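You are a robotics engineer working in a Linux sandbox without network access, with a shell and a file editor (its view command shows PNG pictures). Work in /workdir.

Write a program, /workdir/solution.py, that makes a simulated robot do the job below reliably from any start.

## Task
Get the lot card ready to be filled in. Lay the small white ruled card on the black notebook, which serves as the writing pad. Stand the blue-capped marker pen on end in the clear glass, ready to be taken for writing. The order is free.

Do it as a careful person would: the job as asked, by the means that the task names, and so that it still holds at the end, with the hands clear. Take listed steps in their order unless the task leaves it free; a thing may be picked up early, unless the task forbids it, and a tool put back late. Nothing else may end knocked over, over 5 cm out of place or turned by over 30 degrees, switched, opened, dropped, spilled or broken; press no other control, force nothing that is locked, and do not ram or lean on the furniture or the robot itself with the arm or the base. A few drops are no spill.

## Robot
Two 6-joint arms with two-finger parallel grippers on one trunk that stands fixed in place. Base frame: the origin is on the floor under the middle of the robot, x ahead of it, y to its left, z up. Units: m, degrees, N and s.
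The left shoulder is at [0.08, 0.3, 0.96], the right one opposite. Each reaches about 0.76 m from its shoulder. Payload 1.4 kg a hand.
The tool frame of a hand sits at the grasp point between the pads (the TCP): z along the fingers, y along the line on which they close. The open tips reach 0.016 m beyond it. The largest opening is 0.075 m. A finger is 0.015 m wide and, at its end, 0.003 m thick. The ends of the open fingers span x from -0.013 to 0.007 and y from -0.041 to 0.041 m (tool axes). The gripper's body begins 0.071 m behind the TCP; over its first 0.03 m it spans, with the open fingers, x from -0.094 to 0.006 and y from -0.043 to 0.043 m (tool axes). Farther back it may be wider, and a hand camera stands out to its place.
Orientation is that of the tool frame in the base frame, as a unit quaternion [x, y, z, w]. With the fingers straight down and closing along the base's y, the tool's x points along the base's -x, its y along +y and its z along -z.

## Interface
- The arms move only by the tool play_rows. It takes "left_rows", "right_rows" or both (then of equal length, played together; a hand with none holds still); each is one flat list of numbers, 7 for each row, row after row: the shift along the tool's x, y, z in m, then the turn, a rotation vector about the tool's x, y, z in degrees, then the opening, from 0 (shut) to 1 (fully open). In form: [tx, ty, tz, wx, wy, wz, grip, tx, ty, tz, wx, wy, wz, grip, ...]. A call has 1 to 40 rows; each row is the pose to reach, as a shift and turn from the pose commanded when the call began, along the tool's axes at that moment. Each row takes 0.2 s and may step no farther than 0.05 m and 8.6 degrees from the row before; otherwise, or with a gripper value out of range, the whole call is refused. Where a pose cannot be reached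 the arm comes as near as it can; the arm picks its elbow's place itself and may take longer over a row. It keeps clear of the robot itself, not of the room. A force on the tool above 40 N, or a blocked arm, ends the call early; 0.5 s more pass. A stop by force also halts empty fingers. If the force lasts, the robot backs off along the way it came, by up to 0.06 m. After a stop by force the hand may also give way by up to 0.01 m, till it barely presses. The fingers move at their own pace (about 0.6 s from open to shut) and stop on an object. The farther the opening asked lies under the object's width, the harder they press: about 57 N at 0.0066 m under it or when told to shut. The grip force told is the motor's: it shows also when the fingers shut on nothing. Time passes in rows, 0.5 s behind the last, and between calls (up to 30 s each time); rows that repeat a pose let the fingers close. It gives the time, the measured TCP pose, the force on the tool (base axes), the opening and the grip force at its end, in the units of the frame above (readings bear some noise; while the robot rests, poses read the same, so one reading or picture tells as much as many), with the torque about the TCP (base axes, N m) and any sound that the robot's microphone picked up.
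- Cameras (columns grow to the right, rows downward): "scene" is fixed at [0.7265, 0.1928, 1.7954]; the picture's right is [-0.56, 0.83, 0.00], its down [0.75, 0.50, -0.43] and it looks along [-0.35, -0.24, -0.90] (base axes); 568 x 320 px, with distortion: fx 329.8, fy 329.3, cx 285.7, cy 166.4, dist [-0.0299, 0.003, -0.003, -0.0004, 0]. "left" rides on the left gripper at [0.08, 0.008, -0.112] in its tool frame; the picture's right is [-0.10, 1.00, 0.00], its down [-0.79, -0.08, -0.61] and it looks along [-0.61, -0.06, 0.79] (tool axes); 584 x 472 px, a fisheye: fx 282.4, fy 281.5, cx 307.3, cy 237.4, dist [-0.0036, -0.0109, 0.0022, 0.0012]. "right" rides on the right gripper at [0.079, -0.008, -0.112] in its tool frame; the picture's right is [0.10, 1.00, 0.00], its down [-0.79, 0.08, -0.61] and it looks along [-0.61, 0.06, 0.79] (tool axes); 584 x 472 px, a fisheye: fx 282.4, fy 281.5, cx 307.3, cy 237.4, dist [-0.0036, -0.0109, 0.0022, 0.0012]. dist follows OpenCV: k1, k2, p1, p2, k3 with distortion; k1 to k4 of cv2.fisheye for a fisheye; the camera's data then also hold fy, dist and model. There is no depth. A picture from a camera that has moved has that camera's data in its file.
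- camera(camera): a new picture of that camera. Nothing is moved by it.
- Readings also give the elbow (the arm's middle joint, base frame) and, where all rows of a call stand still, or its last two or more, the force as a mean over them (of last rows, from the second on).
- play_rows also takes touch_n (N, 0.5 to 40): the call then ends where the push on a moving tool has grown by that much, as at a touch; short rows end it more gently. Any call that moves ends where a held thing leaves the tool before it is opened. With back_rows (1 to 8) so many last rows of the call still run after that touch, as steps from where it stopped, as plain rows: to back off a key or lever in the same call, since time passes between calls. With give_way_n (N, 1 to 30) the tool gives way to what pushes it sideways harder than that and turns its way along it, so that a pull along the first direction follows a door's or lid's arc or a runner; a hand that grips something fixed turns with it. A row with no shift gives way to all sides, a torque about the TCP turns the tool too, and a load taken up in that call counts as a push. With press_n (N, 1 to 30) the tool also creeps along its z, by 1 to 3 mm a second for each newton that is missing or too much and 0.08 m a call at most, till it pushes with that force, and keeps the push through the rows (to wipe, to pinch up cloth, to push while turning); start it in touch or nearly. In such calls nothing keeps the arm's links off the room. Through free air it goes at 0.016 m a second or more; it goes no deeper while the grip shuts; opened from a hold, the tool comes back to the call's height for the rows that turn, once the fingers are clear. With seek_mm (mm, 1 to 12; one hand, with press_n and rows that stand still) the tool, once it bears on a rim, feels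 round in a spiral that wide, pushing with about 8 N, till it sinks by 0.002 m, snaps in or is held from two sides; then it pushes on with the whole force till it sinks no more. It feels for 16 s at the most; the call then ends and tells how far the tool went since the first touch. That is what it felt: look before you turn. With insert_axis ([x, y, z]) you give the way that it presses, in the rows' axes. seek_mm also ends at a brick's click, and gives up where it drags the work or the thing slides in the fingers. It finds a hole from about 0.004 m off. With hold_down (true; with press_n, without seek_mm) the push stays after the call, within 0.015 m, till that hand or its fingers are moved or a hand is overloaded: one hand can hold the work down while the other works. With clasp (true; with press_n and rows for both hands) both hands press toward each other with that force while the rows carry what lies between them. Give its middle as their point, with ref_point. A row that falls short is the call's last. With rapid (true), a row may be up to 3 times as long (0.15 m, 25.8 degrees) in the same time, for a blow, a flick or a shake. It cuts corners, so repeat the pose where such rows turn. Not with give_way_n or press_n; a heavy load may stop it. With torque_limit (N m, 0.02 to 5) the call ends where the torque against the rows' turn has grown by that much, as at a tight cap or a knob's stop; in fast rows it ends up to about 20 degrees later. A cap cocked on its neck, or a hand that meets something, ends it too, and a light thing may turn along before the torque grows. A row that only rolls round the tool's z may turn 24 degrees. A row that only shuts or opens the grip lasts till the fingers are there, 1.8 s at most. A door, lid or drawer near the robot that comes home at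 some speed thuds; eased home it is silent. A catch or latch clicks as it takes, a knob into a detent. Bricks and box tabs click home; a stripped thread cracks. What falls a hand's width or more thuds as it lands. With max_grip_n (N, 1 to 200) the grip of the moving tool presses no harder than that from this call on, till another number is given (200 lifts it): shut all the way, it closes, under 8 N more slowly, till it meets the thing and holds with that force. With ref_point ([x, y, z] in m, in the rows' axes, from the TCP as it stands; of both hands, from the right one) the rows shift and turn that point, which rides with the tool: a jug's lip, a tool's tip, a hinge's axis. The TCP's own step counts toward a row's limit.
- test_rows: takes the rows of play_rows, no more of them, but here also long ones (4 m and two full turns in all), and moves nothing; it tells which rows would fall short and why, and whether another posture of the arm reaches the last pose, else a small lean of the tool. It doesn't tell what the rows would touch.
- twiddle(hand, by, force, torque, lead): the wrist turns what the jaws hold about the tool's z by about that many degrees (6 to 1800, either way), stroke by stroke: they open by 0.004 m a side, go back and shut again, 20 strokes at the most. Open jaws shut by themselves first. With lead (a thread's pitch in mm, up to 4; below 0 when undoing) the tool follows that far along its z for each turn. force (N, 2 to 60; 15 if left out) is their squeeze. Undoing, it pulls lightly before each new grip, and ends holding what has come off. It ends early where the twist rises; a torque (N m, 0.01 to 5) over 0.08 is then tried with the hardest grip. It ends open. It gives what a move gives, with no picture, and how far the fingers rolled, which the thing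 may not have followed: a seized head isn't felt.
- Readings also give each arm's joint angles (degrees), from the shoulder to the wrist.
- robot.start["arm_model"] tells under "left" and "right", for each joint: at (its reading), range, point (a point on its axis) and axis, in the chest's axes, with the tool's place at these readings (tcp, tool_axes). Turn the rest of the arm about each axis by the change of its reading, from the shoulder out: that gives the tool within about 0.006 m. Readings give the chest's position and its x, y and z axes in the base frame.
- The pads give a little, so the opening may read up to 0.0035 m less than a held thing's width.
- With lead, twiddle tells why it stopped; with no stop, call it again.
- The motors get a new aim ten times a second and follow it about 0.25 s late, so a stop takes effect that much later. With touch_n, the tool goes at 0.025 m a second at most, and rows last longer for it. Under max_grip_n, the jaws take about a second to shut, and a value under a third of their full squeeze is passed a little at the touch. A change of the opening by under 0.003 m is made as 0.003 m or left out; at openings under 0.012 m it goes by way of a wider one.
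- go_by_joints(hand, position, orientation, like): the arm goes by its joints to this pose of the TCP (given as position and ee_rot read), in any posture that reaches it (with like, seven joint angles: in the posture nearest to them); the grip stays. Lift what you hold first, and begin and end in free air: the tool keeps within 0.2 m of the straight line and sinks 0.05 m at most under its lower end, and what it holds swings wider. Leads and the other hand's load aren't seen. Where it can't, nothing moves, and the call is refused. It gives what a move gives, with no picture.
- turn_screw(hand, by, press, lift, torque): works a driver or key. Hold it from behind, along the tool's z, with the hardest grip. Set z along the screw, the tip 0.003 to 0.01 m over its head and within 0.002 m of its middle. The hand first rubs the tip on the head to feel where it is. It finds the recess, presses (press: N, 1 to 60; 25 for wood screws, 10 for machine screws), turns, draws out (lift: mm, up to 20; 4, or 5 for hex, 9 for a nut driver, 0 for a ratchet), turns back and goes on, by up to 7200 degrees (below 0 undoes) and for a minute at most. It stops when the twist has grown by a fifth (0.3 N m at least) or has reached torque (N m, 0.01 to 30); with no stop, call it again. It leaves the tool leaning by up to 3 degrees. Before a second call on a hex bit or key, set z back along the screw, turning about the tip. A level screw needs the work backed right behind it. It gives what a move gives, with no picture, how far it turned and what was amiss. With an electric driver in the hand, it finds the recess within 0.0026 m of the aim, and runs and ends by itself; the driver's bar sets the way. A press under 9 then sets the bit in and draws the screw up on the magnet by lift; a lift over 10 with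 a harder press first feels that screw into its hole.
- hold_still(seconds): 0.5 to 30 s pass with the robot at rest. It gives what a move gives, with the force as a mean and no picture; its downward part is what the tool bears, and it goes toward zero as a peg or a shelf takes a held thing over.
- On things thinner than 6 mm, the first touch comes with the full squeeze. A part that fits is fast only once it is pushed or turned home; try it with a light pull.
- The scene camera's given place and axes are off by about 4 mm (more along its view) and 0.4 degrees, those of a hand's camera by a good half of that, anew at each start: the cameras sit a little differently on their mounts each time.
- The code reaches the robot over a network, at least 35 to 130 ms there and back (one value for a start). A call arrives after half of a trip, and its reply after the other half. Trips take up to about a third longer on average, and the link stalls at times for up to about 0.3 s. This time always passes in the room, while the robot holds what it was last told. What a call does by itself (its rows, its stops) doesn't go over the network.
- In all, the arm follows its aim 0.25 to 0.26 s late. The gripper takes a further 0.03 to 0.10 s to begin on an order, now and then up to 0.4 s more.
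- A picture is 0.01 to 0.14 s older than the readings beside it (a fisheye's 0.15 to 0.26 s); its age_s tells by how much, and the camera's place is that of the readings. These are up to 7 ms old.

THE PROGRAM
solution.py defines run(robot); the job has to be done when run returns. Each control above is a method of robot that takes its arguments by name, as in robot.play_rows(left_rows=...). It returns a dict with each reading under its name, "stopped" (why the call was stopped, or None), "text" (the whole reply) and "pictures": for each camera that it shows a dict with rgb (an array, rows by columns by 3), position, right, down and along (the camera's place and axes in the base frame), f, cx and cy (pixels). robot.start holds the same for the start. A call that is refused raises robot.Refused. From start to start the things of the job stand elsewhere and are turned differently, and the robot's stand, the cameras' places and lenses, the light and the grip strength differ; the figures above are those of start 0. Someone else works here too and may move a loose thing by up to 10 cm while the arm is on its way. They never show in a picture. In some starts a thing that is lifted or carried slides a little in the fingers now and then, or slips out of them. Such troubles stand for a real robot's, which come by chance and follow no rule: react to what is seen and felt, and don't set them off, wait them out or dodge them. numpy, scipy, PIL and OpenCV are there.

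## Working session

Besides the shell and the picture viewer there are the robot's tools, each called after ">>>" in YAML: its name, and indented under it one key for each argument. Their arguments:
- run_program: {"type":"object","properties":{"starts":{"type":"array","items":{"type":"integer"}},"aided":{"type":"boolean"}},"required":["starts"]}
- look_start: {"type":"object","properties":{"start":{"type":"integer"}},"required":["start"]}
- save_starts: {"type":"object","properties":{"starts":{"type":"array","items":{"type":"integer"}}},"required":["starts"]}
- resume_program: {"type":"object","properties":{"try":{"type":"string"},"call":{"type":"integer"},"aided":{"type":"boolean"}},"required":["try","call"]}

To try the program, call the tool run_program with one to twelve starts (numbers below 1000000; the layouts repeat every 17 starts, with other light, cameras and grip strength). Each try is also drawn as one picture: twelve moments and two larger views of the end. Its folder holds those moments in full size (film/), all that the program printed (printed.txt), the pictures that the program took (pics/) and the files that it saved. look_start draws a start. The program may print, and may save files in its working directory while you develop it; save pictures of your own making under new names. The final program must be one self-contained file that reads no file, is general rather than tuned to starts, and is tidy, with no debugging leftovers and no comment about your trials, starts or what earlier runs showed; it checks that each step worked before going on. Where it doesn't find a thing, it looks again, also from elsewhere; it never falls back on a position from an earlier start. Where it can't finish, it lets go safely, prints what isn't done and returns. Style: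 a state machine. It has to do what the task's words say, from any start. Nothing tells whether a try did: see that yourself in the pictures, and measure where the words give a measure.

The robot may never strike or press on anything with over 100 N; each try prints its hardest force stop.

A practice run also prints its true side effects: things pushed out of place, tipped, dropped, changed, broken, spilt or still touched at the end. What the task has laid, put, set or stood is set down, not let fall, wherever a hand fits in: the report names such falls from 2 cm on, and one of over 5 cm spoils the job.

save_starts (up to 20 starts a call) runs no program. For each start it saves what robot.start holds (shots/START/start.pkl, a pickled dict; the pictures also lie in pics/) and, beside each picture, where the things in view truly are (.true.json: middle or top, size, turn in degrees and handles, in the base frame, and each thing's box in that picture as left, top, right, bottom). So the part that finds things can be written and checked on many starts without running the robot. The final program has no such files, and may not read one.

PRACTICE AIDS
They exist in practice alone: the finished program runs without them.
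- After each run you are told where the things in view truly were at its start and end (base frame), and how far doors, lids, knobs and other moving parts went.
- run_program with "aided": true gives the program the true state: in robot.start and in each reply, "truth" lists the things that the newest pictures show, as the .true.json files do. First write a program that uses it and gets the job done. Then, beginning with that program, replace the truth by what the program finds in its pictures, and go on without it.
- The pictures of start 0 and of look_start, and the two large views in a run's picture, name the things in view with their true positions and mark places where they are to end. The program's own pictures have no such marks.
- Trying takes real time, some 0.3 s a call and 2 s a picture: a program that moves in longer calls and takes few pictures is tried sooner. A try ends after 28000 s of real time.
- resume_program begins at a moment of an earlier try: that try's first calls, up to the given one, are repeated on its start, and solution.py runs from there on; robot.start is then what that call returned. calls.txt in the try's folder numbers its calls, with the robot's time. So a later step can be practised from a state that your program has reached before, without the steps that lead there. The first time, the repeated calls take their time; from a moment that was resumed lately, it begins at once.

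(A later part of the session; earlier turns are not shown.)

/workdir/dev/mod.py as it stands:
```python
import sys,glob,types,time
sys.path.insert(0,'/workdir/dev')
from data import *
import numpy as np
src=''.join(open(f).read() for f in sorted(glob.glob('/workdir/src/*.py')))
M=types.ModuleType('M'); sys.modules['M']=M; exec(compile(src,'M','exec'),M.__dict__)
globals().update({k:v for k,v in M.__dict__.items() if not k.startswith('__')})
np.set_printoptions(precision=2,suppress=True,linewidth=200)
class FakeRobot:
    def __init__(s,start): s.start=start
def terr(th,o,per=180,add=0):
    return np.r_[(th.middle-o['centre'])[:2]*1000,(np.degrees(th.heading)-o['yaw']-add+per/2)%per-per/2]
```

```bash
cd /workdir; cat src/25_vision.py
```

```text
# ---------------------------------------------------------------- seeing

# Weights on the logarithms of red, green and blue, scaled so that a clear edge has a step of one.
WHITE = np.array([0.0, 2.5, 0.0])
BLUE = np.array([-1.4, 0.0, 1.4])
RED = np.array([3.5, -3.5, 0.0])
BLACK = np.array([-3.5, 1.0, 0.0])
SHADE = np.array([-4.0, -3.0, 0.0])


class View:
    """A picture and the place of its camera."""

    def __init__(self, picture, hand=None):
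        self.picture, self.hand = picture, hand
        self.masks_gripper = hand is not None
        self.colour = np.log(picture["rgb"].astype(np.float32) + 10)
        self.position = np.array(picture["position"])
        self.frame = Rotation.from_matrix(np.array([picture[k] for k in ("right", "down", "along")]).T).as_matrix()
        if hand is not None:
            self.reading, self.opening = hand.reading.copy(), hand.width
            p, frame = hand.nominal.pose(self.reading)
            self.mount = (self.position - p) @ frame, frame.T @ self.frame
            self.position, self.frame = self.placed(hand.offset, hand.mount_error)

    def placed(self, offset, mount_error):
        """Place and axes of a hand's camera, given the errors of the joints and of its mount."""
        p, frame = self.hand.kin.pose(self.reading + offset)
        tilt = Rotation.from_rotvec(mount_error[3:]).as_matrix()
        return p + frame @ (self.mount[0] + mount_error[:3]), frame @ tilt @ self.mount[1]

    def seen_from(self, origin, frame):
        """The same view, with places told in another frame."""
        view = copy(self)
        view.position, view.frame = (self.position - origin) @ frame, frame.T @ self.frame
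        return view

    def project(self, points):
        """Pixel columns and rows of points, and whether the camera can see them."""
        rays = (points - self.position) @ self.frame
        x, y, z = np.moveaxis(rays, -1, 0)
        k = self.picture["dist"]
        if self.picture["model"] == "fisheye":
            r = np.hypot(x, y) + 1e-9
            angle = np.arctan2(r, z)
            scale = angle * np.polyval([*k[::-1], 1], angle ** 2) / r
            a, b = x * scale, y * scale
            seen = angle < 1.03
        else:
            x, y = x / z, y / z
            r2 = x * x + y * y
            scale = np.polyval([k[4], k[1], k[0], 1], r2)
            a = x * scale + 2 * k[2] * x * y + k[3] * (r2 + 2 * x * x)
            b = y * scale + 2 * k[3] * x * y + k[2] * (r2 + 2 * y * y)
            seen = (z > 0) & (r2 < 3)
        if self.masks_gripper:
            seen &= ~self.behind_gripper(rays)
        u, v = self.picture["f"] * a + self.picture["cx"], self.picture["fy"] * b + self.picture["cy"]
        rows, columns = self.colour.shape[:2]
        return u, v, seen & (u > 1) & (u < columns - 2) & (v > 1) & (v < rows - 2)

    def behind_gripper(self, rays):
        """Which lines of sight meet the fingers or the palm, judged where they cross the fingers' front."""
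        origin, way = self.mount[0], rays @ self.mount[1].T
        slope = way[..., 1:] / np.maximum(-way[..., :1], 1e-6)
        y, z = np.moveaxis(origin[1:] + (origin[0] - 0.005) * slope, -1, 0)
        depth = TIP + 0.005 - z
        between = (np.maximum(np.abs(y), np.abs(y + 0.3 * depth * slope[..., 0])) < self.opening / 2 - 0.003) & (depth < 0.073)
        beside = (np.abs(y) > self.opening / 2 + 0.007 + 0.45 * depth) & (depth < 0.065)
        return (depth > 0) & ~between & ~beside

    def sample(self, points):
        """Colours at an array of points; NaN where they are out of view."""
        u, v, seen = self.project(points)
        colours = cv2.remap(self.colour, u.astype(np.float32), v.astype(np.float32), cv2.INTER_LINEAR)
        colours[~seen] = np.nan
        return colours

    def pixel_size(self, point):
        return np.linalg.norm(point - self.position) / self.picture["f"]


class TopView:
    """A level piece of a picture, as if seen from above."""

    def __init__(self, view, middle, reach, border, step):
        self.step, self.border = step, int(border / step) + 2
        nx, ny = (int(r / step) + self.border for r in np.broadcast_to(reach, 2))
        cells = np.mgrid[-nx:nx + 1, -ny:ny + 1, 0:1][..., 0]
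        points = middle + np.moveaxis(cells, 0, -1) * step
        self.colour = view.sample(points)
        self.points = self.shifted(points, (0, 0))

    def shifted(self, image, shift):
        i, j = (self.border + int(round(s / self.step)) for s in shift[:2])
        return image[i:i + image.shape[0] - 2 * self.border, j:j + image.shape[1] - 2 * self.border]


class Outline:
    """The outline of a thing as points with outward normals, each with the colour step across it."""

    def __init__(self, parts, height, thickness, period, slack, enough):
        self.points, self.normals, self.weights = (np.vstack(x) for x in zip(*parts))
        self.height, self.thickness = height, thickness     # of the outline over the bench; of upright sides
        self.period, self.slack, self.enough = period, slack, enough
        self.probe = 0.008 + thickness / 3

    @staticmethod
    def side(a, b, count, colour):
        """Points on the line from a to b, which has the thing on its left."""
        a, b = np.r_[a, 0], np.r_[b, 0]
        points = a + (np.arange(count)[:, None] + 0.5) / count * (b - a)
        return points, np.tile(np.cross(unit(b - a), UP), (count, 1)), np.tile(colour, (count, 1))

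    @classmethod
    def rectangle(cls, size, thickness, colour, slack, enough):
        corners = Thing(np.zeros(3)).corners(size)[:, :2]
        sides = [cls.side(corners[i - 1], corners[i], 7 if i % 2 else 5, colour) for i in range(4)]
        return cls(sides, thickness, thickness, np.pi, slack, enough)

    def search(self, view, middle, reach, headings=None):
        """The place and heading, round a given place, at which most of the outline shows."""
        top = TopView(view, middle, reach, np.linalg.norm(self.points, axis=1).max() + self.probe, self.probe / 2.5)
        images = {tuple(w): (top.colour @ w).astype(np.float32) for w in np.unique(self.weights, axis=0)}
        best, thing = -np.inf, None
        for heading in np.arange(0, self.period, np.radians(5)) if headings is None else headings:
            points, probes = (x @ rot(2, heading).T for x in (self.points, self.probe * self.normals))
            score = 0
            for point, probe, weights in zip(points, probes, self.weights):
                image = images[tuple(weights)]
                score += np.fmin(np.fmax(top.shifted(image, point - probe) - top.shifted(image, point + probe), 0), 1.2)
            cell = np.unravel_index(score.argmax(), score.shape)
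            if score[cell] > best:
                best, thing = score[cell], Thing(top.points[cell], heading)
        return thing

    def trace(self, view, thing, reach):
        """Where the edge truly runs near each point of the outline, and which points show it."""
        frame = rot(2, thing.heading)
        points, normals = thing.middle + self.points @ frame.T, self.normals @ frame.T
        points[((view.position - points) * normals).sum(1) > 0, 2] -= self.thickness
        return trace_edge(view, points, normals, self.weights, reach)

    def fit(self, view, thing):
        """Move a first guess onto the edges. Returns the thing and the share of the outline that fits."""
        slack = max(self.slack, 0.8 * view.pixel_size(thing.middle))
        for reach in (1.4 * self.probe, self.probe, self.probe):
            edge, found = self.trace(view, thing, reach)
            if found.sum() < 5:
                return thing, 0.0
            misfit = lambda x: self.misfit(edge, Thing(thing.middle + [x[0], x[1], 0], thing.heading + 15 * x[2]))
            x = least_squares(lambda x: np.r_[misfit(x)[found], 0.05 * x], np.zeros(3), loss="cauchy", f_scale=slack).x
            share = np.mean(found & (np.abs(misfit(x)) < 2 * slack))
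            thing = Thing(thing.middle + [x[0], x[1], 0], thing.heading + 15 * x[2])
        return thing, share

    def misfit(self, edge, thing):
        return (((edge - thing.middle) @ rot(2, thing.heading) - self.points) * self.normals).sum(1)

    def find(self, view, middle, reach):
        thing, share = self.fit(view, self.search(view, middle, reach))
        return thing if share >= self.enough else None


def trace_edge(view, points, normals, weights, reach):
    """Look along each normal for the steepest fall of the weighted colour."""
    step = view.pixel_size(points.mean(0)) / 3
    width = 6
    count = int(reach / step) + 1
    offsets = step * np.arange(-count - width, count + width + 1)
    colours = view.sample(points[:, None] + offsets[:, None] * normals[:, None])
    profile = np.einsum("nkc,nc->nk", colours, weights)
    slope = np.nan_to_num(-gaussian_filter1d(profile, 2.5, order=1, truncate=2.4))[:, width - 1:1 - width]
    k, n = slope[:, 1:-1].argmax(1) + 1, np.arange(len(points))
    before, peak, after = slope[n, k - 1], slope[n, k], slope[n, k + 1]
    shift = np.clip(0.5 * (before - after) / np.minimum(before - 2 * peak + after, -1e-9), -1, 1)
    found = (profile[n, k - 1] - profile[n, k - 1 + 2 * width] > 0.5) & (peak > np.maximum(before, after))
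    return points + (offsets[k + width - 1] + shift * step)[:, None] * normals, found


class MarkerOutline(Outline):
    """The lying marker: a blue cap, a white barrel and a blue butt."""

    def __init__(self):
        end, r, neck = MARKER_LENGTH / 2, MARKER_RADIUS, MARKER_LENGTH / 2 - CAP_LENGTH
        sides = [((end - 0.004, r), (neck + 0.004, r), 4, BLUE), ((neck + 0.004, -r), (end - 0.004, -r), 4, BLUE),
                 ((neck, r), (0.014 - end, r), 5, WHITE), ((0.014 - end, -r), (neck, -r), 5, WHITE),
                 ((end, -r / 2), (end, r / 2), 2, BLUE), ((-end, r / 2), (-end, -r / 2), 2, BLUE)]
        super().__init__([self.side(*side) for side in sides], MARKER_RADIUS, 0.0, 2 * np.pi, 0.003, 0.5)

    def find(self, view, middle, reach):
        thing = super().find(view, middle, reach)
        if thing and marker_likeness(view, thing.middle[None], along(thing.heading)[None])[0] > 0.5:
            return thing
        return None


MARKS = MARKER_LENGTH * np.array([0.23, 0.32, 0.41, -0.36, -0.26, -0.16, -0.06, 0.04])   # three on the cap, five on the barrel


def marker_marks(view, middles, axes):
    """For several guesses at the marker's middle and axis: how far each mark has its colour; NaN if it is hidden."""
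    red, green, blue = np.moveaxis(view.sample(middles[:, None] + MARKS[:, None] * axes[:, None]), -1, 0)
    is_blue = np.clip((blue - red - 0.17) / 0.2, 0, 1)
    is_pale = (1 - is_blue) * np.clip((0.4 - red + green) / 0.15, 0, 1)
    is_dark = green < green[:, :3].min(1, keepdims=True) + 0.22
    return np.c_[is_blue[:, :3], (is_pale * ~is_dark)[:, 3:]]


def marker_likeness(view, middles, axes):
    """How far both cap and barrel show at each of the guesses, from 0 to 1."""
    marks = np.nan_to_num(marker_marks(view, middles, axes))
    return np.minimum(marks[:, :3].mean(1), marks[:, 3:].mean(1))


def marker_stays(view, marker):
    """Whether what the fingers leave in view of the lying marker is about where it was."""
    x, y = grid(*[np.linspace(-0.012, 0.012, 9)] * 2)
    marks = marker_marks(view, marker.middle + np.c_[x, y, 0 * x], along(marker.heading + 0 * x))
    return np.nansum(2 * marks - 1, 1).max() > 0.5 * np.median(np.isfinite(marks).sum(1))


def standing_likeness(views, glass):
    """How well one marker that stands in the glass, leaning or not, explains all these views."""
    x, y = grid(*[np.arange(-0.03, 0.031, 0.006)] * 2)
    spots = np.c_[x, y, 0 * x][np.hypot(x, y) < 0.034]
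    foot, neck = (spots[k] for k in grid(*[np.arange(len(spots))] * 2))
    foot = foot - (GLASS_HEIGHT - GLASS_FLOOR) * UP
    axes = unit(neck - foot)
    middles = glass.middle + foot + axes * MARKER_LENGTH / 2
    return max(np.min([marker_likeness(view, middles, end * axes) for view in views], 0).max() for end in (1, -1))


CARD_OUTLINE = Outline.rectangle(CARD, CARD_THICKNESS, WHITE, 0.0015, 0.6)
BOOK_OUTLINE = Outline.rectangle(BOOK, BOOK_THICKNESS, BLACK, 0.003, 0.58)


class Rim:
    """The glass shows by its rim, a thin dark ring."""

    height = GLASS_HEIGHT
    enough = 0.38
    SPOKES = along(degrees(0, 350, 10))

    def search(self, view, middle, reach):
        """The strongest ring round a place, and its strength."""
        pixel = view.pixel_size(middle)
        width, step = max(0.004, 1.6 * pixel), np.clip(pixel / 2, 0.001, 0.0015)
        top = TopView(view, middle, reach, GLASS_RADIUS + step + width, step)
        shade = cv2.GaussianBlur((top.colour @ SHADE).astype(np.float32), (3, 3), 0.7)
        score = 0
        for spoke in self.SPOKES:
            inner, outer, *ring = (top.shifted(shade, spoke * (GLASS_RADIUS + d)) for d in (-width, width, -0.001, 0.001))
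            score += np.nan_to_num(np.clip(np.maximum(*ring) - np.maximum(inner, outer), -0.5, 1))
        cell = np.unravel_index(score.argmax(), score.shape)
        return Thing(top.points[cell]), score[cell] / len(self.SPOKES)

    def find(self, view, middle, reach):
        thing, strength = self.search(view, middle, reach)
        return thing if strength >= self.enough else None


RIM = Rim()
FINDERS = {"book": BOOK_OUTLINE, "card": CARD_OUTLINE, "marker": MarkerOutline(), "glass": RIM}


def find_edge(view, height, guess, reach, span):
    """The bench's front edge, where its red top ends, as x = a + b * y; None if too little of it shows."""
    y = np.linspace(*span, 40)
    points = np.c_[guess[0] + guess[1] * y, y, np.full(40, height)]
    edge, found = trace_edge(view, points, np.tile([-1.0, 0, 0], (40, 1)), np.tile(RED, (40, 1)), reach)
    x, y = edge[found, 0], edge[found, 1]
    if len(x) < 10:
        return None
    i, j = np.triu_indices(len(x), 3)
    slopes = (x[j] - x[i]) / (y[j] - y[i])
    near = np.abs(x - x[i, None] - slopes[:, None] * (y - y[i, None])) < max(0.002, view.pixel_size(edge.mean(0)))
    near = near[near.sum(1).argmax()]
    return tuple(np.polyfit(y[near], x[near], 1)[::-1]) if near.sum() >= 10 else None


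def marker_hits(origin, rays, feet, ways):
    """For several guesses at a marker and several rays, all in one plane: how far from its foot each ray
    meets it (NaN for a miss), and how far the ray runs to its axis."""
    sides = np.cross(ways, [0, 1, 0])
    start, aside = (((feet - origin) * axes).sum(1, keepdims=True) for axes in (ways, sides))
    closing = sides @ rays.T + 1e-9
    enter, leave = ((aside + side * np.sign(aside) * MARKER_RADIUS) / closing * (ways @ rays.T) - start for side in (-1, 1))
    hit = (np.maximum(enter, leave) > -MARKER_LENGTH) & (np.minimum(enter, leave) < 0) & (aside * closing > 0)
    return np.where(hit, np.clip(-enter, 0, MARKER_LENGTH), np.nan), np.abs(aside / closing)


def see_marker_hold(view, hold, slide_reach, swing_reach):
    """How the marker now lies between the fingers, from a view in the tool frame: it may have slid or swung round.

    Its blue ends, its pale barrel and its sides are looked for in a strip through the gap between the fingers."""
    view.masks_gripper = False
    pitch, step, middle = degrees(-54, 8, 0.25), 0.0004, 40
    rays = np.c_[np.sin(pitch), 0 * pitch, np.cos(pitch)]
    depth = np.clip(marker_hits(view.position, rays, hold.foot[None], hold.way[None])[1][0], 0.09, 0.24)
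    line = (view.position + depth[:, None] * rays) * [1, 0, 1]
    strip = np.nan_to_num(view.sample(line + np.outer(np.arange(-middle, middle + 1), [0, step, 0])[:, None]))
    colours = strip[middle - 10:middle + 11].mean(0)
    red, green, blue = colours.T
    is_blue = np.clip((blue - red - 0.02) / 0.2, 0, 1)
    is_pale = (1 - is_blue) * np.clip((0.36 - red + green) / 0.15, 0, 1)
    is_end, is_side = (np.minimum(np.linalg.norm(gaussian_filter1d(x, 1.5, axis=0, order=1), axis=-1) / full, 1)
                       for x, full in ((colours, 0.15), (strip, 0.2)))
    widths, centres = np.ogrid[:33, middle - 8:middle + 9]
    has_width = np.minimum(is_side[centres - widths], is_side[centres + widths]).max(1) * (pitch > np.radians(-22))
    has_width -= has_width.mean(0)

    slide, swing, sink = grid(np.arange(-slide_reach, slide_reach + 0.001, 0.002), degrees(-swing_reach, swing_reach, 1.5),
                              np.linspace(-0.003, 0.003, 5))
    ways = rot(1, swing) @ hold.way
    pivots = hold.pivot + sink[:, None] * np.cross(ways, [0, 1, 0])
    place, distance = marker_hits(view.position, rays, pivots + ways * (hold.length + slide)[:, None], ways)
    from_cap = MARKER_LENGTH - place if hold.by_cap else place
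    barrel = (from_cap > CAP_LENGTH) & (from_cap < MARKER_LENGTH - BUTT_LENGTH)
    ends = np.isfinite(place) & ~barrel
    width = np.minimum(np.where(barrel, BARREL_RADIUS, MARKER_RADIUS) * depth / (distance * step + 1e-9) + 0.5, 32).astype(int)
    score = (ends @ (2 * is_blue - 0.9) + barrel @ (0.5 * is_pale - 0.25 - 0.3 * is_blue) + 3 * np.diff(ends) @ is_end[1:]
             + 0.6 * (has_width[width, np.arange(len(rays))] * (barrel | ends)).sum(1)
             - 150 * np.abs(slide) - 12 * np.abs(swing) - 3 * (np.abs(swing) > 0.01) - 600 * np.abs(sink))
    best = score.argmax()
    return replace(hold, pivot=pivots[best], way=ways[best], length=hold.length + slide[best])
```

```bash
cd /workdir; cat src/35_plan.py; cat dev/hooks.py; cat dev/ed.py; cat dev/t_hold.py
```

```text
# ---------------------------------------------------------------- planning

# The frame of a card that is held by its faces (ahead, left, face), in the tool frame.
PLATE = np.array([[0.0, 1.0, 0.0], [0.0, 0.0, 1.0], [1.0, 0.0, 0.0]])


@dataclass
class Plan:
    """A pose of the tool, what it costs, and how a thing taken there lies in the hand."""
    cost: float = np.inf
    p: np.ndarray = None
    frame: np.ndarray = None
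    hold: object = None

    @property
    def possible(self):
        return np.isfinite(self.cost)


def pinch(heading, dip):
    """Tool frame with one finger over the other, pointing ahead and dipping below the level."""
    return rot(2, heading) @ rot(1, dip) @ PLATE.T


def tip_drop(frame, width):
    """How far the lowest point of the fingertips lies under the TCP, given the width over both tips."""
    slope = frame[..., 2, :]
    return -TIP * slope[..., 2] + 0.004 * np.abs(slope[..., 0]) + width / 2 * np.abs(slope[..., 1])


def pose_cost(hand, bench, p, frame, gap, opening=None):
    """Strain of the arm at these poses; infinite out of reach or too near to something."""
    q = hand.kin.joints(p, frame)
    cost = hand.strain(q)
    fine = np.isfinite(cost)
    cost[fine] += np.where(hand.clearance(q[fine], bench, opening) > gap, 0, np.inf)
    return cost


def plan_standing(hand, bench, hold):
    """How to stand a held marker on the floor of the glass, as upright as the arm allows."""
    heading, side_lean, fore_lean = grid(degrees(-180, 175, 5), degrees(-6, 6, 6), np.radians([0, -5, 5, -10, 10, -16, 16]))
    frame = rot(2, heading) @ rot(0, side_lean) @ rot(1, fore_lean + np.pi - np.arctan2(hold.way[0], hold.way[2]))
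    shaft = -frame @ hold.way
    floor = bench.glass.middle - (GLASS_HEIGHT - GLASS_FLOOR) * (UP + shaft * [0.5, 0.5, 0])
    p = floor - frame @ hold.foot
    q = hand.kin.joints(p, frame)
    cost = hand.strain(q) + 60 * (side_lean ** 2 + fore_lean ** 2)
    fine = np.isfinite(cost)
    p, frame, shaft, cost = p[fine], frame[fine], shaft[fine], cost[fine]
    if not fine.any():
        return Plan()
    fingers = p[:, None] + hand.FINGER[:, :3] @ np.swapaxes(frame, 1, 2) - bench.glass.middle
    from_rim = np.hypot(np.hypot(fingers[..., 0], fingers[..., 1]) - GLASS_RADIUS, np.maximum(fingers[..., 2], 0))
    cost += 400 * np.maximum(0.01 - (from_rim - hand.FINGER[:, 3]).min(1), 0)
    cost += pose_cost(hand, bench, p, frame, 0.012) + pose_cost(hand, bench, p + OVER_GLASS * shaft, frame, 0.03)
    best = cost.argmin()
    return Plan(cost[best], p[best], frame[best], hold)


def plan_marker_grasp(hand, bench):
    """How to take the lying marker near one end, the cap if it may be, so that it can be stood in the glass."""
    marker, rest = bench.marker, replace(bench, marker=None)
    best = Plan()
    by_cap, bank = grid([True, False], degrees(-25, 25, 5))
    heading = marker.heading + np.pi * by_cap
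    spot = marker.middle - along(heading) * (MARKER_LENGTH / 2 - MARKER_HOLD)
    for roll, slope in zip(*grid([0, np.pi], degrees(-20, 55, 5))):
        frame = rot(2, heading) @ rot(0, bank) @ aim(0, slope, roll)
        sink = (tip_drop(frame, 2 * MARKER_RADIUS + 0.006) - MARKER_RADIUS) / -frame[:, 2, 2]
        p = spot - sink[:, None] * frame[..., 2]
        cost = (pose_cost(hand, rest, p, frame, 0.008) + pose_cost(hand, rest, p + 0.025 * UP, frame, 0.008, MARKER_OPENING)
                + pose_cost(hand, rest, p + OVER_MARKER * UP, frame, 0.015, MARKER_OPENING)
                + 30 * bank ** 2 + 2 * (slope - 0.45) ** 2 + 2 * ~by_cap)
        k = cost.argmin()
        if cost[k] < best.cost:
            hold = MarkerHold(sink[k] * UP, along(heading[k]) @ frame[k], MARKER_LENGTH - MARKER_HOLD, by_cap[k])
            plan = Plan(cost[k] + plan_standing(hand, rest, hold).cost, p[k], frame[k], hold)
            best = min(best, plan, key=lambda plan: plan.cost)
    return best


def card_reach(card, points, way):
    """How far the card goes on, in a level direction, from points on it."""
    local, heading = ((x @ rot(2, card.heading))[..., :2] for x in (points - card.middle, way))
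    return np.min((CARD / 2 - local * np.sign(heading)) / np.maximum(np.abs(heading), 1e-6), -1)


def stroke_room(bench, card, tips, way, follow):
    """How far fingertips can go one way before they skid off a card that follows them only in part, or off the bench."""
    on_card = (card_reach(card, tips, way) - TIP_MARGIN) / (1 - follow)
    return np.minimum(on_card, (bench.depth(tips) - TIP_MARGIN) / max(-way[0], 1e-6))


def plan_stroke(hand, bench, shift):
    """Where and how to press the shut fingers on the card to draw it along.

    It follows best under the broad side of a steep fingertip. The hold is the share of the way that it follows."""
    card, way, length = bench.card, unit(shift), np.linalg.norm(shift)
    styles = np.array([(tilt, roll, follow) for tilt in (14, 21, 28, 34) for roll, follow in ((-90, 0.7), (0, 0.55), (90, 0.7))]
                      + [(58, -90, 0.3), (58, 90, 0.3)])
    a, b, swing, style = grid(np.linspace(-1, 1, 5), np.linspace(-1, 1, 3), degrees(-30, 30, 15), np.arange(len(styles)))
    tilt, roll, follow = styles[style].T
    tips = card.middle + (np.c_[a, b, 0 * a] * np.r_[CARD / 2 - TIP_MARGIN - 0.005, 0]) @ rot(2, card.heading).T
    stroke = np.minimum(stroke_room(bench, card, tips, way, follow), length / follow)
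    frame = aim(hand.radial(tips) + swing, np.radians(tilt), np.radians(roll))
    p = tips - frame[..., 2] * TIP * [1, 1, 0] + tip_drop(frame, 0.004)[:, None] * UP
    hidden = np.maximum(((tips - card.middle) * frame[..., 0]).sum(1), 0)
    cost = (2 * swing ** 2 + 10 * (0.7 - follow) + 0.4 * (a ** 2 + b ** 2) + 6 * (1 - stroke * follow / length) + 20 * hidden
            + np.where((stroke > 0.004) & (bench.depth(tips) > TIP_MARGIN), 0, np.inf))
    for part in np.linspace(0, 1, 4):
        k = np.flatnonzero(np.isfinite(cost))
        place = p[k] + part * stroke[k, None] * way
        cost[k] += (pose_cost(hand, bench, place, frame[k], 0.012) + pose_cost(hand, bench, place + OVER_CARD * UP, frame[k], 0.008, 0.0)) / 4
    best = cost.argmin()
    return Plan(cost[best], p[best], frame[best], follow[best])


def overhanging_place(bench, card, y):
    """Where the card's middle must lie to overhang the edge far enough, yet safely."""
    rest = np.clip(card_reach(card, card.middle, along(np.pi)) - 0.034, CARD_REST, 0.03)
    return np.array([bench.edge[0] + bench.edge[1] * y + rest, y, bench.top + CARD_THICKNESS])


def plan_card_grasp(hand, bench, card):
    """How to get the open fingers round the part of the card that overhangs the edge."""
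    heading, dip, aside = grid(degrees(-20, 45, 5), degrees(8, 24, 4), np.arange(-0.02, 0.021, 0.01))
    way, across = along(heading), along(heading + np.pi / 2)
    line = card.middle + aside[:, None] * across
    near = np.min([card_reach(card, line + side * across, -way) for side in (-0.005, 0.005)], 0)
    free = (bench.depth(line) + EDGE_GAP + 0.007 * np.abs(way[:, 1])) / way[:, 0]
    bite = np.minimum(near - free, 0.024)
    frame = pinch(heading, dip)
    under_edge = line - near[:, None] * way - UNDER_CARD * UP
    p = under_edge + frame[..., 2] * (bite - TIP)[:, None] + frame[..., 1] * CARD_OPENING / 2
    cost = (pose_cost(hand, bench, p, frame, 0.01) + pose_cost(hand, bench, p - BEFORE_CARD * way, frame, 0.01)
            + 15 * dip ** 2 + 30 * np.abs(aside) + np.where(bite > 0.012, 150 * (0.024 - bite), np.inf))
    k = cost.argmin()
    return Plan(cost[k], p[k], frame[k], Thing(np.array([near[k] - bite[k] + TIP, -aside[k], 0.0]), card.heading - heading[k]))


def heel_of(hold):
    """How far a held card reaches ahead of the TCP."""
    return hold.corners(CARD)[:, 0].max()


def closing_path(plan, card):
    """Places and openings by which the lower finger raises the card's near edge till both fingers lie flat on it."""
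    far, way = heel_of(plan.hold), unit(plan.frame[:, 2] * [1, 1, 0])
    heel = card.middle + rot(2, heading_of(way)) @ [far - plan.hold.middle[0], -plan.hold.middle[1], 0]
    return np.linspace(plan.p, heel - far * plan.frame[:, 2], 9)[1:], np.linspace(CARD_OPENING, 0, 9)[1:]


def plan_route(hand, bench):
    """The next stop of the card on a free way to a place where the hand can take it, and whether it is the last."""
    card = bench.card
    outline = np.vstack([CARD_OUTLINE.points @ rot(2, card.heading).T, card.corners(CARD) - card.middle])
    needed = min(0.015, bench.distance_from_things(card.middle + outline).min() - 0.001)
    best = np.inf, None, False
    for y in np.arange(-0.2, 0.4, 0.02):
        goal = overhanging_place(bench, card, y)
        grasp = plan_card_grasp(hand, bench, Thing(goal, card.heading))
        for via in (goal, np.r_[max(card.middle[0], goal[0] + 0.03), goal[1:]], np.r_[goal[0] + 0.03, card.middle[1:]]):
            way = np.vstack([np.linspace(card.middle, via, 12)[1:], np.linspace(via, goal, 12)])
            squeeze = max(needed - bench.distance_from_things(way[:, None] + outline).min(), 0)
            cost = (grasp.cost + 8 * (level_distance(card.middle, via) + level_distance(via, goal))
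                    + 2 * (via is not goal) + 600 * squeeze)
            if cost < best[0] and (via is goal or level_distance(card.middle, via) > 0.015):
                best = cost, via, via is goal
    if best[1] is None:
        raise StepFailed("there is no place at the edge where the card can be taken")
    return best[1:]


def laying_path(hold, middle, heading):
    """Poses and openings that lay a held card with its middle on a point.

    The far edge touches down first; then the opening jaws lower the near edge on the lower finger."""
    way = along(heading)
    far = heel_of(hold)
    near = hold.middle[0] - card_reach(hold, hold.middle * [1, 0, 0], along(np.pi))
    heel = middle + rot(2, heading) @ [far - hold.middle[0], -hold.middle[1], 0]
    part = np.linspace(0, 1, 9)
    dip, opening = LAY_DIP + (LEAVE_DIP - LAY_DIP) * part, 0.03 * part
    last_slope = np.arcsin(np.clip(((TIP - near) * np.sin(LEAVE_DIP) + 0.002) / (far - near), 0, np.sin(LAY_DIP)))
    edge = heel - (far - near) * (rot(2, heading) @ rot(1, LAY_DIP + (last_slope - LAY_DIP) * part))[..., 0]
    frame = pinch(heading, dip)
    p = edge - frame[..., 2] * near + frame[..., 1] * opening[:, None] / 2
    out = p[-1] - np.outer(np.linspace(0, 1, 6)[1:], way * (TIP - near + 0.012))
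    return np.vstack([p, out]), np.vstack([frame, [frame[-1]] * 5]), np.r_[opening, [opening[-1]] * 5]


def plan_laying(hand, bench, hold, place):
    """The laying path that suits the arm and squares the card best with the place, or None."""
    best, chosen = np.inf, None
    for heading in degrees(-30, 60, 5):
        p, frame, opening = laying_path(hold, place.middle, heading)
        cost = (pose_cost(hand, bench, p, frame, 0.003).mean() + 0.5 * (heading - 0.2) ** 2
                + np.sin(heading + hold.heading - place.heading) ** 2)
        if cost < best:
            best, chosen = cost, (p, frame, opening)
    return chosen


# ---- development hooks
import pickle,re
np.set_printoptions(precision=1,suppress=True,linewidth=220)
import builtins
LOGF=open('log.txt','w')
def print(*a): builtins.print(*a,file=LOGF,flush=True)
class Proxy:
    def __init__(s,robot): s.r=robot; s.start=robot.start; s.Refused=robot.Refused; s.T={}; s.log=[]; s.job=None; s.t=0; s.n=0; s.note(robot.start); s.rel=None; s.shift=np.zeros(3)
    def note(s,r):
        new={o['name']:o for o in r.get('truth',[])}
        for n in ('lot card','notebook','marker pen','tumbler'):
            if n in new and n in s.T and s.job and not getattr(s,"quiet",0):
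                d=np.array(new[n]['centre'])-s.T[n]['centre']; g=s.job.grasp
                held=g is not None and (n=='marker pen' if isinstance(g.hold,MarkerHold) else n=='lot card')
                p,R=s.job.hand.pose
                if held:
                    rel=(np.array(new[n]['centre'])+s.shift-p)@R
                    if s.rel is None or np.linalg.norm(rel-s.rel)>.004: print('    [held %s t=%.1f]'%(n,s.t),rel*1000,'tilt',new[n]['tilt']); s.rel=rel
                elif np.linalg.norm(d)>.0045 and not (n=='lot card' and s.state=='SLIDE_CARD' and np.linalg.norm(d)<.06 and abs(d[2])<.002): print('    [moved %s t=%.1f]'%(n,s.t),d*1000,'to',np.array(new[n]['centre'])*1000,new[n]['yaw'],new[n]['tilt'],'tcp dist %.0f'%(1000*np.linalg.norm(p-s.T[n]['centre'])))
        s.T.update(new)
    def play_rows(s,**k):
        r=s.r.play_rows(**k); s.n+=1; s.t=r['time']
        for h in (s.job.left,s.job.right):
            if h.side+'_rows' in k: h.take_readings(r)
        s.note(r)
        for l in r['text'].split('\n'):
            if not l.startswith(('time:','left_','right_','chest ','left joints allow','right joints allow')): print('   >>',r['time'],l)
        return r
    def camera(s,camera):
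        r=s.r.camera(camera=camera); s.n+=1; s.note(r); j=s.job; h=j.hand
        s.log.append(dict(n=s.n,cam=camera,pic={k:v for k,v in r['pictures'][camera].items() if k!='rgb'},T=dict(s.T),side=h.side,reading=h.reading.copy(),width=h.width,offset=h.offset,mount=h.mount_error,base=h.kin.base,bench=pickle.dumps({k:(vars(v) if isinstance(v,Thing) else v) for k,v in vars(j.bench).items()}),state=s.state,hold=None if j.grasp is None else dict(vars(j.grasp.hold))))
        return r
def hook(cls,name,after):
    f=getattr(cls,name)
    def g(self,*a,**k):
        r=f(self,*a,**k); after(self,r,*a); return r
    setattr(cls,name,g)
NAMES={'card':'lot card','book':'notebook','marker':'marker pen','glass':'tumbler'}
def errs(j):
    T=j.robot.T; return ' '.join('%s%s'%(k[0],((getattr(j.bench,k).middle-T[n]['centre'])[:2]*1000).round().astype(int)) if getattr(j.bench,k) and n in T else (k[0]+('+' if getattr(j.bench,k) else '-')) for k,n in NAMES.items())
def wrapstate(st):
    f=getattr(Job,st.name.lower())
    def g(self):
        self.robot.state=st.name; print('%s t=%.0f call %d'%(st.name,self.robot.t,self.robot.n),errs(self)); return f(self)
    setattr(Job,st.name.lower(),g)
for st in State:
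    if st is not State.FINISH: wrapstate(st)
hook(Job,'see_marker',lambda j,r,v: print('    hold mid',(j.grasp.hold.foot-j.grasp.hold.way*MARKER_LENGTH/2)*1000,'ang %.0f'%np.degrees(np.arctan2(j.grasp.hold.way[0],j.grasp.hold.way[2])),'cap' if j.grasp.hold.by_cap else 'butt','moved %.1f'%(r*1000)))
hook(Job,'see_held_card',lambda j,r,v: print('    hold mid',PLATE@j.grasp.hold.middle*1000,'moved %.1f'%(r*1000)))
hook(Job,'glass_stays',lambda j,r,vs: print('    glass stays',r,[('%.2f/%.2f'%(RIM.search(v,j.bench.glass.middle,.009)[1],RIM.search(v,j.bench.glass.middle,.13)[1])) for v in vs]))
hook(Job,'see_pressed_card',lambda j,r: print('    pressed: y %.0f depth %.0f tip %.0f'%(r[0].middle[1]*1000,1000*j.bench.depth(r[0].middle),1000*j.bench.depth(r[1])),'inside %.0f'%(-1000*r[0].outside(r[1],CARD)),errs(j).split('b')[0],j.hand.side,'tilt %.0f'%np.degrees(np.arccos(-j.hand.pose[1][2,2])),'roll %.0f'%np.degrees(j.hand.q[5])))
def _cal(j,r):
    P=j.robot
    if 'lot card' in P.T: P.shift=j.bench.card.middle-P.T['lot card']['centre']; print('    shift',P.shift*1000)
hook(Job,'calibrate',_cal)
_sl=standing_likeness
def standing_likeness(views,glass):
    r=_sl(views,glass); print('    standing %d %.2f'%(len(views),r)); return r
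def run(robot):
    P=Proxy(robot); j=Job(P); P.job=j
    try: j.run()
    finally:
        pickle.dump(({k:v for k,v in robot.start.items() if k!='pictures'},P.log),open('log.pkl','wb'))
    print('END',{n:(P.T[n]['centre'],P.T[n]['yaw'],P.T[n]['tilt']) for n in NAMES.values() if n in P.T})
    from collections import Counter as C
    L=open('log.txt').read().split('\n'); bad=C(l[:70] for l in L if re.match(r'[A-Z_]+: |Not done|   >>',l))
    builtins.print('; '.join('%dx %s'%(n,l) for l,n in bad.most_common(7)))

_lm=Job.lower_marker
def _lower(j,plan,shaft):
    r=_lm(j,plan,shaft); T=j.robot.T
    if 'tumbler' in T: print('    lowered',r,'reached %.0f'%(1000*(j.hand.pose[0]-plan.p)@shaft),'marker-glass',(np.array(T['marker pen']['centre'])-T['tumbler']['centre'])*1000,'tilt',T['marker pen']['tilt'],'lean %.0f'%np.degrees(np.arccos(min(shaft[2],1))))
    return r
Job.lower_marker=_lower
def sub(f,a,b,cnt=1):
    f='/workdir/'+f; s=open(f).read(); assert a in s,(f,a); open(f,'w').write(s.replace(a,b,cnt))
def between(f,a,b,new):
    f='/workdir/'+f; s=open(f).read(); i=s.index(a); j=s.index(b,i) if b else len(s); open(f,'w').write(s[:i]+new+s[j:])
from logs import *
ims=[]; np.set_printoptions(precision=0); ALL=[]; PERT=[]; CL=[]
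for r in runs(*sys.argv[1:]):
    H0=None; n=0
    for k,e in enumerate(r.log):
        if e['hold'] and 'way' in e['hold'] and e['cam']!='scene':
            if e['state']=='TAKE_MARKER': H0=replace(MarkerHold(**e['hold']),length=.115); n=0
            n+=1
            if n>3 or H0 is None: continue
            v=r.view(e); h=r.hand(e); p,R=h.pose
            if h.width<.01 or (n>1 and e['T']['marker pen']['centre'][2]<.9): continue
            w=v.seen_from(p,R); H=see_marker_hold(w,H0,.024,45)
            mid=H.foot-H.way*MARKER_LENGTH/2; true=(e['T']['marker pen']['centre']+r.shift-p)@R
            moved=1000*np.linalg.norm(H.foot-H0.foot); err=1000*np.linalg.norm((mid-true)[[0,2]]); ALL.append((moved,err,H0.way[0]))
            PERT.append([1000*np.linalg.norm(see_marker_hold(w,replace(H0,way=rot(1,np.radians(a))@H0.way,length=H0.length+s),.024,45).foot-H0.foot) for a,s in ((-25,0),(-12,0),(12,0),(25,0),(0,.012),(0,-.012))])
            if n==1: CL.append([1000*(see_marker_hold(w,replace(H0,length=H0.length+s),.08,0).length-.115) for s in (0,-.04,.04)])
            if moved>12:
                pts=p+(H.foot-np.outer(np.linspace(0,MARKER_LENGTH,10),H.way))@R.T
                print(r.name,e['n'],'cap' if H0.by_cap else 'butt','plan %.0f'%np.degrees(np.arctan2(*H0.way[[0,2]])),mid*1000,'ang %.0f'%np.degrees(np.arctan2(*H.way[[0,2]])),'len %.0f'%(H.length*1000),'true',true*1000,'foot moved %.0f'%moved)
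                ims.append(draw(v,[(pts,(0,255,0))],r.name[4:]+' %d'%e['n'],(200,60,420,340)))
A=np.array(ALL); print(len(A),'moved pct',np.percentile(A[:,0],[50,75,90,100]),'err',np.percentile(A[:,1],[50,75,90,100]))
P=np.array(PERT)
for nm,m in (('away',A[:,2]<0),('toward',A[:,2]>0)): print(nm,m.sum(),'perturbed: foot err pct 50/90/100\n',np.percentile(P[m],[50,90,100],axis=0))
print('closing',np.percentile(CL,[0,10,50,90,100],axis=0).T)
if ims: sheet(ims[:16],8,200)
```

```bash
cd /workdir; cat dev/logs.py; ls runs | tail -22; cat runs/022_start24/log.txt | head -70
```

```text
from mod import *
import pickle,json,os
from PIL import Image,ImageDraw
def mkbench(e):
    d=pickle.loads(e['bench']); return Bench(**{k:(Thing(**v) if isinstance(v,dict) else v) for k,v in d.items()})
class Run:
    def __init__(s,name):
        s.name=name; s.dir='/workdir/runs/'+name; s.start,s.log=pickle.load(open(s.dir+'/log.pkl','rb'))
        fs=sorted(glob.glob(s.dir+'/pics/*.png'),key=lambda f:int(os.path.basename(f).split('_')[0])); fs=[f for f in fs if not os.path.basename(f).startswith('000')]
        assert len(fs)==len(s.log),(len(fs),len(s.log))
        s.shift=np.zeros(3)
        for e,f in zip(s.log,fs): e['file']=f; e['run']=s
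        cal=[k for k,e in enumerate(s.log) if e['state']=='CALIBRATE']
        e=s.log[cal[-1]+1] if cal and cal[-1]+1<len(s.log) else None
        if e and 'lot card' in s.log[cal[-1]]['T'] and mkbench(e).card: s.shift=mkbench(e).card.middle-s.log[cal[-1]]['T']['lot card']['centre']
    def hand(s,e):
        h=Hand(FakeRobot(s.start),e['side']); h.reading=e['reading']; h.width=e['width']; h.offset=e['offset']; h.mount_error=e['mount']; h.kin.base=e['base']; return h
    def view(s,e):
        pic=dict(e['pic'],rgb=np.array(Image.open(e['file']).convert('RGB')))
        return View(pic,None if e['cam']=='scene' else s.hand(e))
def runs(*pats):
    return [Run(os.path.basename(d)) for p in pats for d in sorted(glob.glob('/workdir/runs/'+p)) if os.path.exists(d+'/log.pkl')]
def draw(view,items,label='',crop=None):
    im=Image.fromarray(view.picture['rgb']); d=ImageDraw.Draw(im)
    for pts,col in items:
        u,v,seen=view.project(np.array(pts))
        for a,b,c in zip(u,v,seen):
            if np.isfinite(a): d.ellipse([a-1.5,b-1.5,a+1.5,b+1.5],fill=col if c else None,outline=col)
    if crop: im=im.crop(crop)
    ImageDraw.Draw(im).text((3,3),label,fill=(255,255,0)); return im
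def sheet(ims,cols,w=400,out='/workdir/v/a.png'):
    ims=[i.resize((w,int(w*i.height/i.width))) for i in ims]; h=max(i.height for i in ims)
    S=Image.new('RGB',(cols*w,h*((len(ims)+cols-1)//cols)))
    for k,i in enumerate(ims): S.paste(i,(k%cols*w,k//cols*h))
    S.save(out)
018_start12
018_start3
018_start5
019_start17
019_start18
019_start19
019_start21
019_start22
019_start23
019_start25
019_start29
020_start25
021_start25
022_start20
022_start24
022_start26
022_start27
022_start28
022_start30
022_start31
022_start32
022_start33
SURVEY t=0 call 0 c- b- m- g-
CALIBRATE t=6 call 3 c[ 3 -1] b[ 3 -2] m[5 0] g[ 3 -1]
    shift [ 3.3 -1.4  2.3]
SURVEY t=26 call 13 c[ 3 -1] b[ 3 -2] m[5 0] g[ 3 -1]
CALIBRATE t=26 call 14 c[ 3 -1] b[ 2 -2] m[4 1] g[3 2]
    shift [ 2.9 -0.9  2.3]
SURVEY t=48 call 24 c[ 3 -1] b[ 2 -2] m[4 1] g[3 2]
INSPECT_GLASS t=48 call 25 c[ 3 -1] b[ 2 -3] m[4 1] g[3 2]
    standing 1 0.00
TAKE_MARKER t=53 call 27 c[ 3 -1] b[ 2 -3] m[4 1] g[2 3]
    [moved marker pen t=60.8] [-53.  34.   0.] to [510. -48. 791.] -32.0 0 tcp dist 50
TAKE_MARKER: the fingers are not at the end of the marker
RECOVER t=63 call 34 c[ 3 -1] b[ 2 -3] m[ 57 -31] g[2 3]
SURVEY t=69 call 37 c[ 3 -1] b[ 2 -3] m[ 57 -31] g[2 3]
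INSPECT_GLASS t=74 call 39 c[ 3 -1] b[ 2 -2] m[4 0] g[3 2]
    standing 1 0.00
TAKE_MARKER t=77 call 41 c[ 3 -1] b[ 2 -2] m[4 0] g[2 3]
    [moved marker pen t=89.5] [-3. -6.  0.] to [507. -56. 791.] -31.0 0 tcp dist 48
    [held marker pen t=92.7] [-35.6  -0.7  44.4] tilt 10
    hold mid [-12.1  -0.   18.7] ang -51 butt moved 39.4
STAND_MARKER t=93 call 51 c[ 3 -1] b[ 2 -2] m- g[2 3]
    [held marker pen t=95.7] [ 15.6  12.1 128.9] tilt 0
   >> 95.7 stopped in row 10 (right hand): the held thing left the tool; the commanded pose is now the measured one
STAND_MARKER: right hand: stopped in row 10 (right hand): the held thing left the tool; the commanded pose is now the measured one
RECOVER t=96 call 52 c[ 3 -1] b[ 2 -2] m- g[2 3]
SURVEY t=96 call 52 c[ 3 -1] b[ 2 -2] m- g[2 3]
INSPECT_GLASS t=100 call 54 c[ 3 -1] b[ 2 -3] m[1 0] g[3 2]
    standing 1 0.00
TAKE_MARKER t=103 call 56 c[ 3 -1] b[ 2 -3] m[1 0] g[2 3]
    [held marker pen t=116.6] [-21.9  -0.6  56.5] tilt 0
   >> 116.6 stopped in row 6 (right hand): the held thing left the tool; the commanded pose is now the measured one
TAKE_MARKER: right hand: stopped in row 6 (right hand): the held thing left the tool; the commanded pose is now the measured one
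RECOVER t=117 call 65 c[ 3 -1] b[ 2 -3] m- g[2 3]
    [held marker pen t=119.9] [  2.8  -1.7 108.7] tilt 0
SURVEY t=120 call 67 c[ 3 -1] b[ 2 -3] m- g[2 3]
INSPECT_GLASS t=124 call 69 c[ 3 -1] b[ 2 -3] m[ 2 -1] g[3 2]
    standing 1 0.00
TAKE_MARKER t=128 call 71 c[ 3 -1] b[ 2 -3] m[ 2 -1] g[3 3]
    [held marker pen t=140.9] [-36.   -2.5  30.9] tilt 1
    hold mid [-34.8   0.   34. ] ang -55 butt moved 2.5
STAND_MARKER t=141 call 80 c[ 3 -1] b[ 2 -3] m- g[3 3]
    [held marker pen t=146.0] [-35.1   3.9  36.3] tilt 90
    hold mid [-39.7   0.   37.4] ang -55 butt moved 6.0
    glass stays False ['0.02/0.11', '0.23/0.23']
    [held marker pen t=152.1] [-34.4  -4.6  30.6] tilt 6
    [held marker pen t=157.7] [-34.7   3.2  35.9] tilt 90
    hold mid [-41.3   0.   38.6] ang -55 butt moved 2.0
    glass stays None ['0.07/0.08', '-0.04/0.20']
    glass stays True ['0.37/0.37', '0.32/0.32']
    lowered True reached -4 marker-glass [-5.  1. 34.] tilt 91 lean 0
INSPECT_GLASS t=172 call 98 c[ 3 -1] b[ 2 -3] m- g[0 1]
    standing 2 0.97
SURVEY t=181 call 102 c[ 3 -1] b[ 2 -3] m- g[0 2]
SLIDE_CARD t=185 call 104 c[ 3 -1] b[ 2 -3] m- g[1 2]
    pressed: y 67 depth 92 tip 114 inside 18 c[ 2 -2]  left tilt 15 roll -85
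    pressed: y 48 depth 57 tip 75 inside 21 c[ 0 -7]  left tilt 19 roll -80
    pressed: y 39 depth 16 tip 29 inside 27 c[-1 -6]  left tilt 19 roll -76
TAKE_CARD t=202 call 113 c[-2 -6] b[ 2 -3] m- g[1 2]
SLIDE_CARD t=205 call 115 c[ 4 -2] b[ 2 -3] m- g[1 2]
    pressed: y 39 depth 21 tip 41 inside 18 c[ 2 -3]  left tilt 15 roll 85
    pressed: y 37 depth 21 tip 40 inside 19 c[ 1 -5]  left tilt 17 roll 85
    pressed: y 36 depth 19 tip 39 inside 18 c[ 0 -6]  left tilt 19 roll 86
    pressed: y 39 depth 13 tip 32 inside 19 c[ 1 -5]  left tilt 19 roll 85
TAKE_CARD t=220 call 126 c[ 1 -5] b[ 2 -3] m- g[1 2]
    [moved lot card t=237.6] [2. 0. 9.] to [460.  44. 792.] 93.0 15 tcp dist 43
    [held lot card t=241.7] [-2.6  2.5 40.5] tilt 19
    hold mid [-3.6  0.  42.6] moved 3.9
LAY_CARD t=242 call 138 c[-45  -7] b[ 2 -3] m- g[1 2]
    [held lot card t=244.5] [-7.1  3.6 34.8] tilt 24
    hold mid [-6.2  0.  37.1] moved 6.2
```

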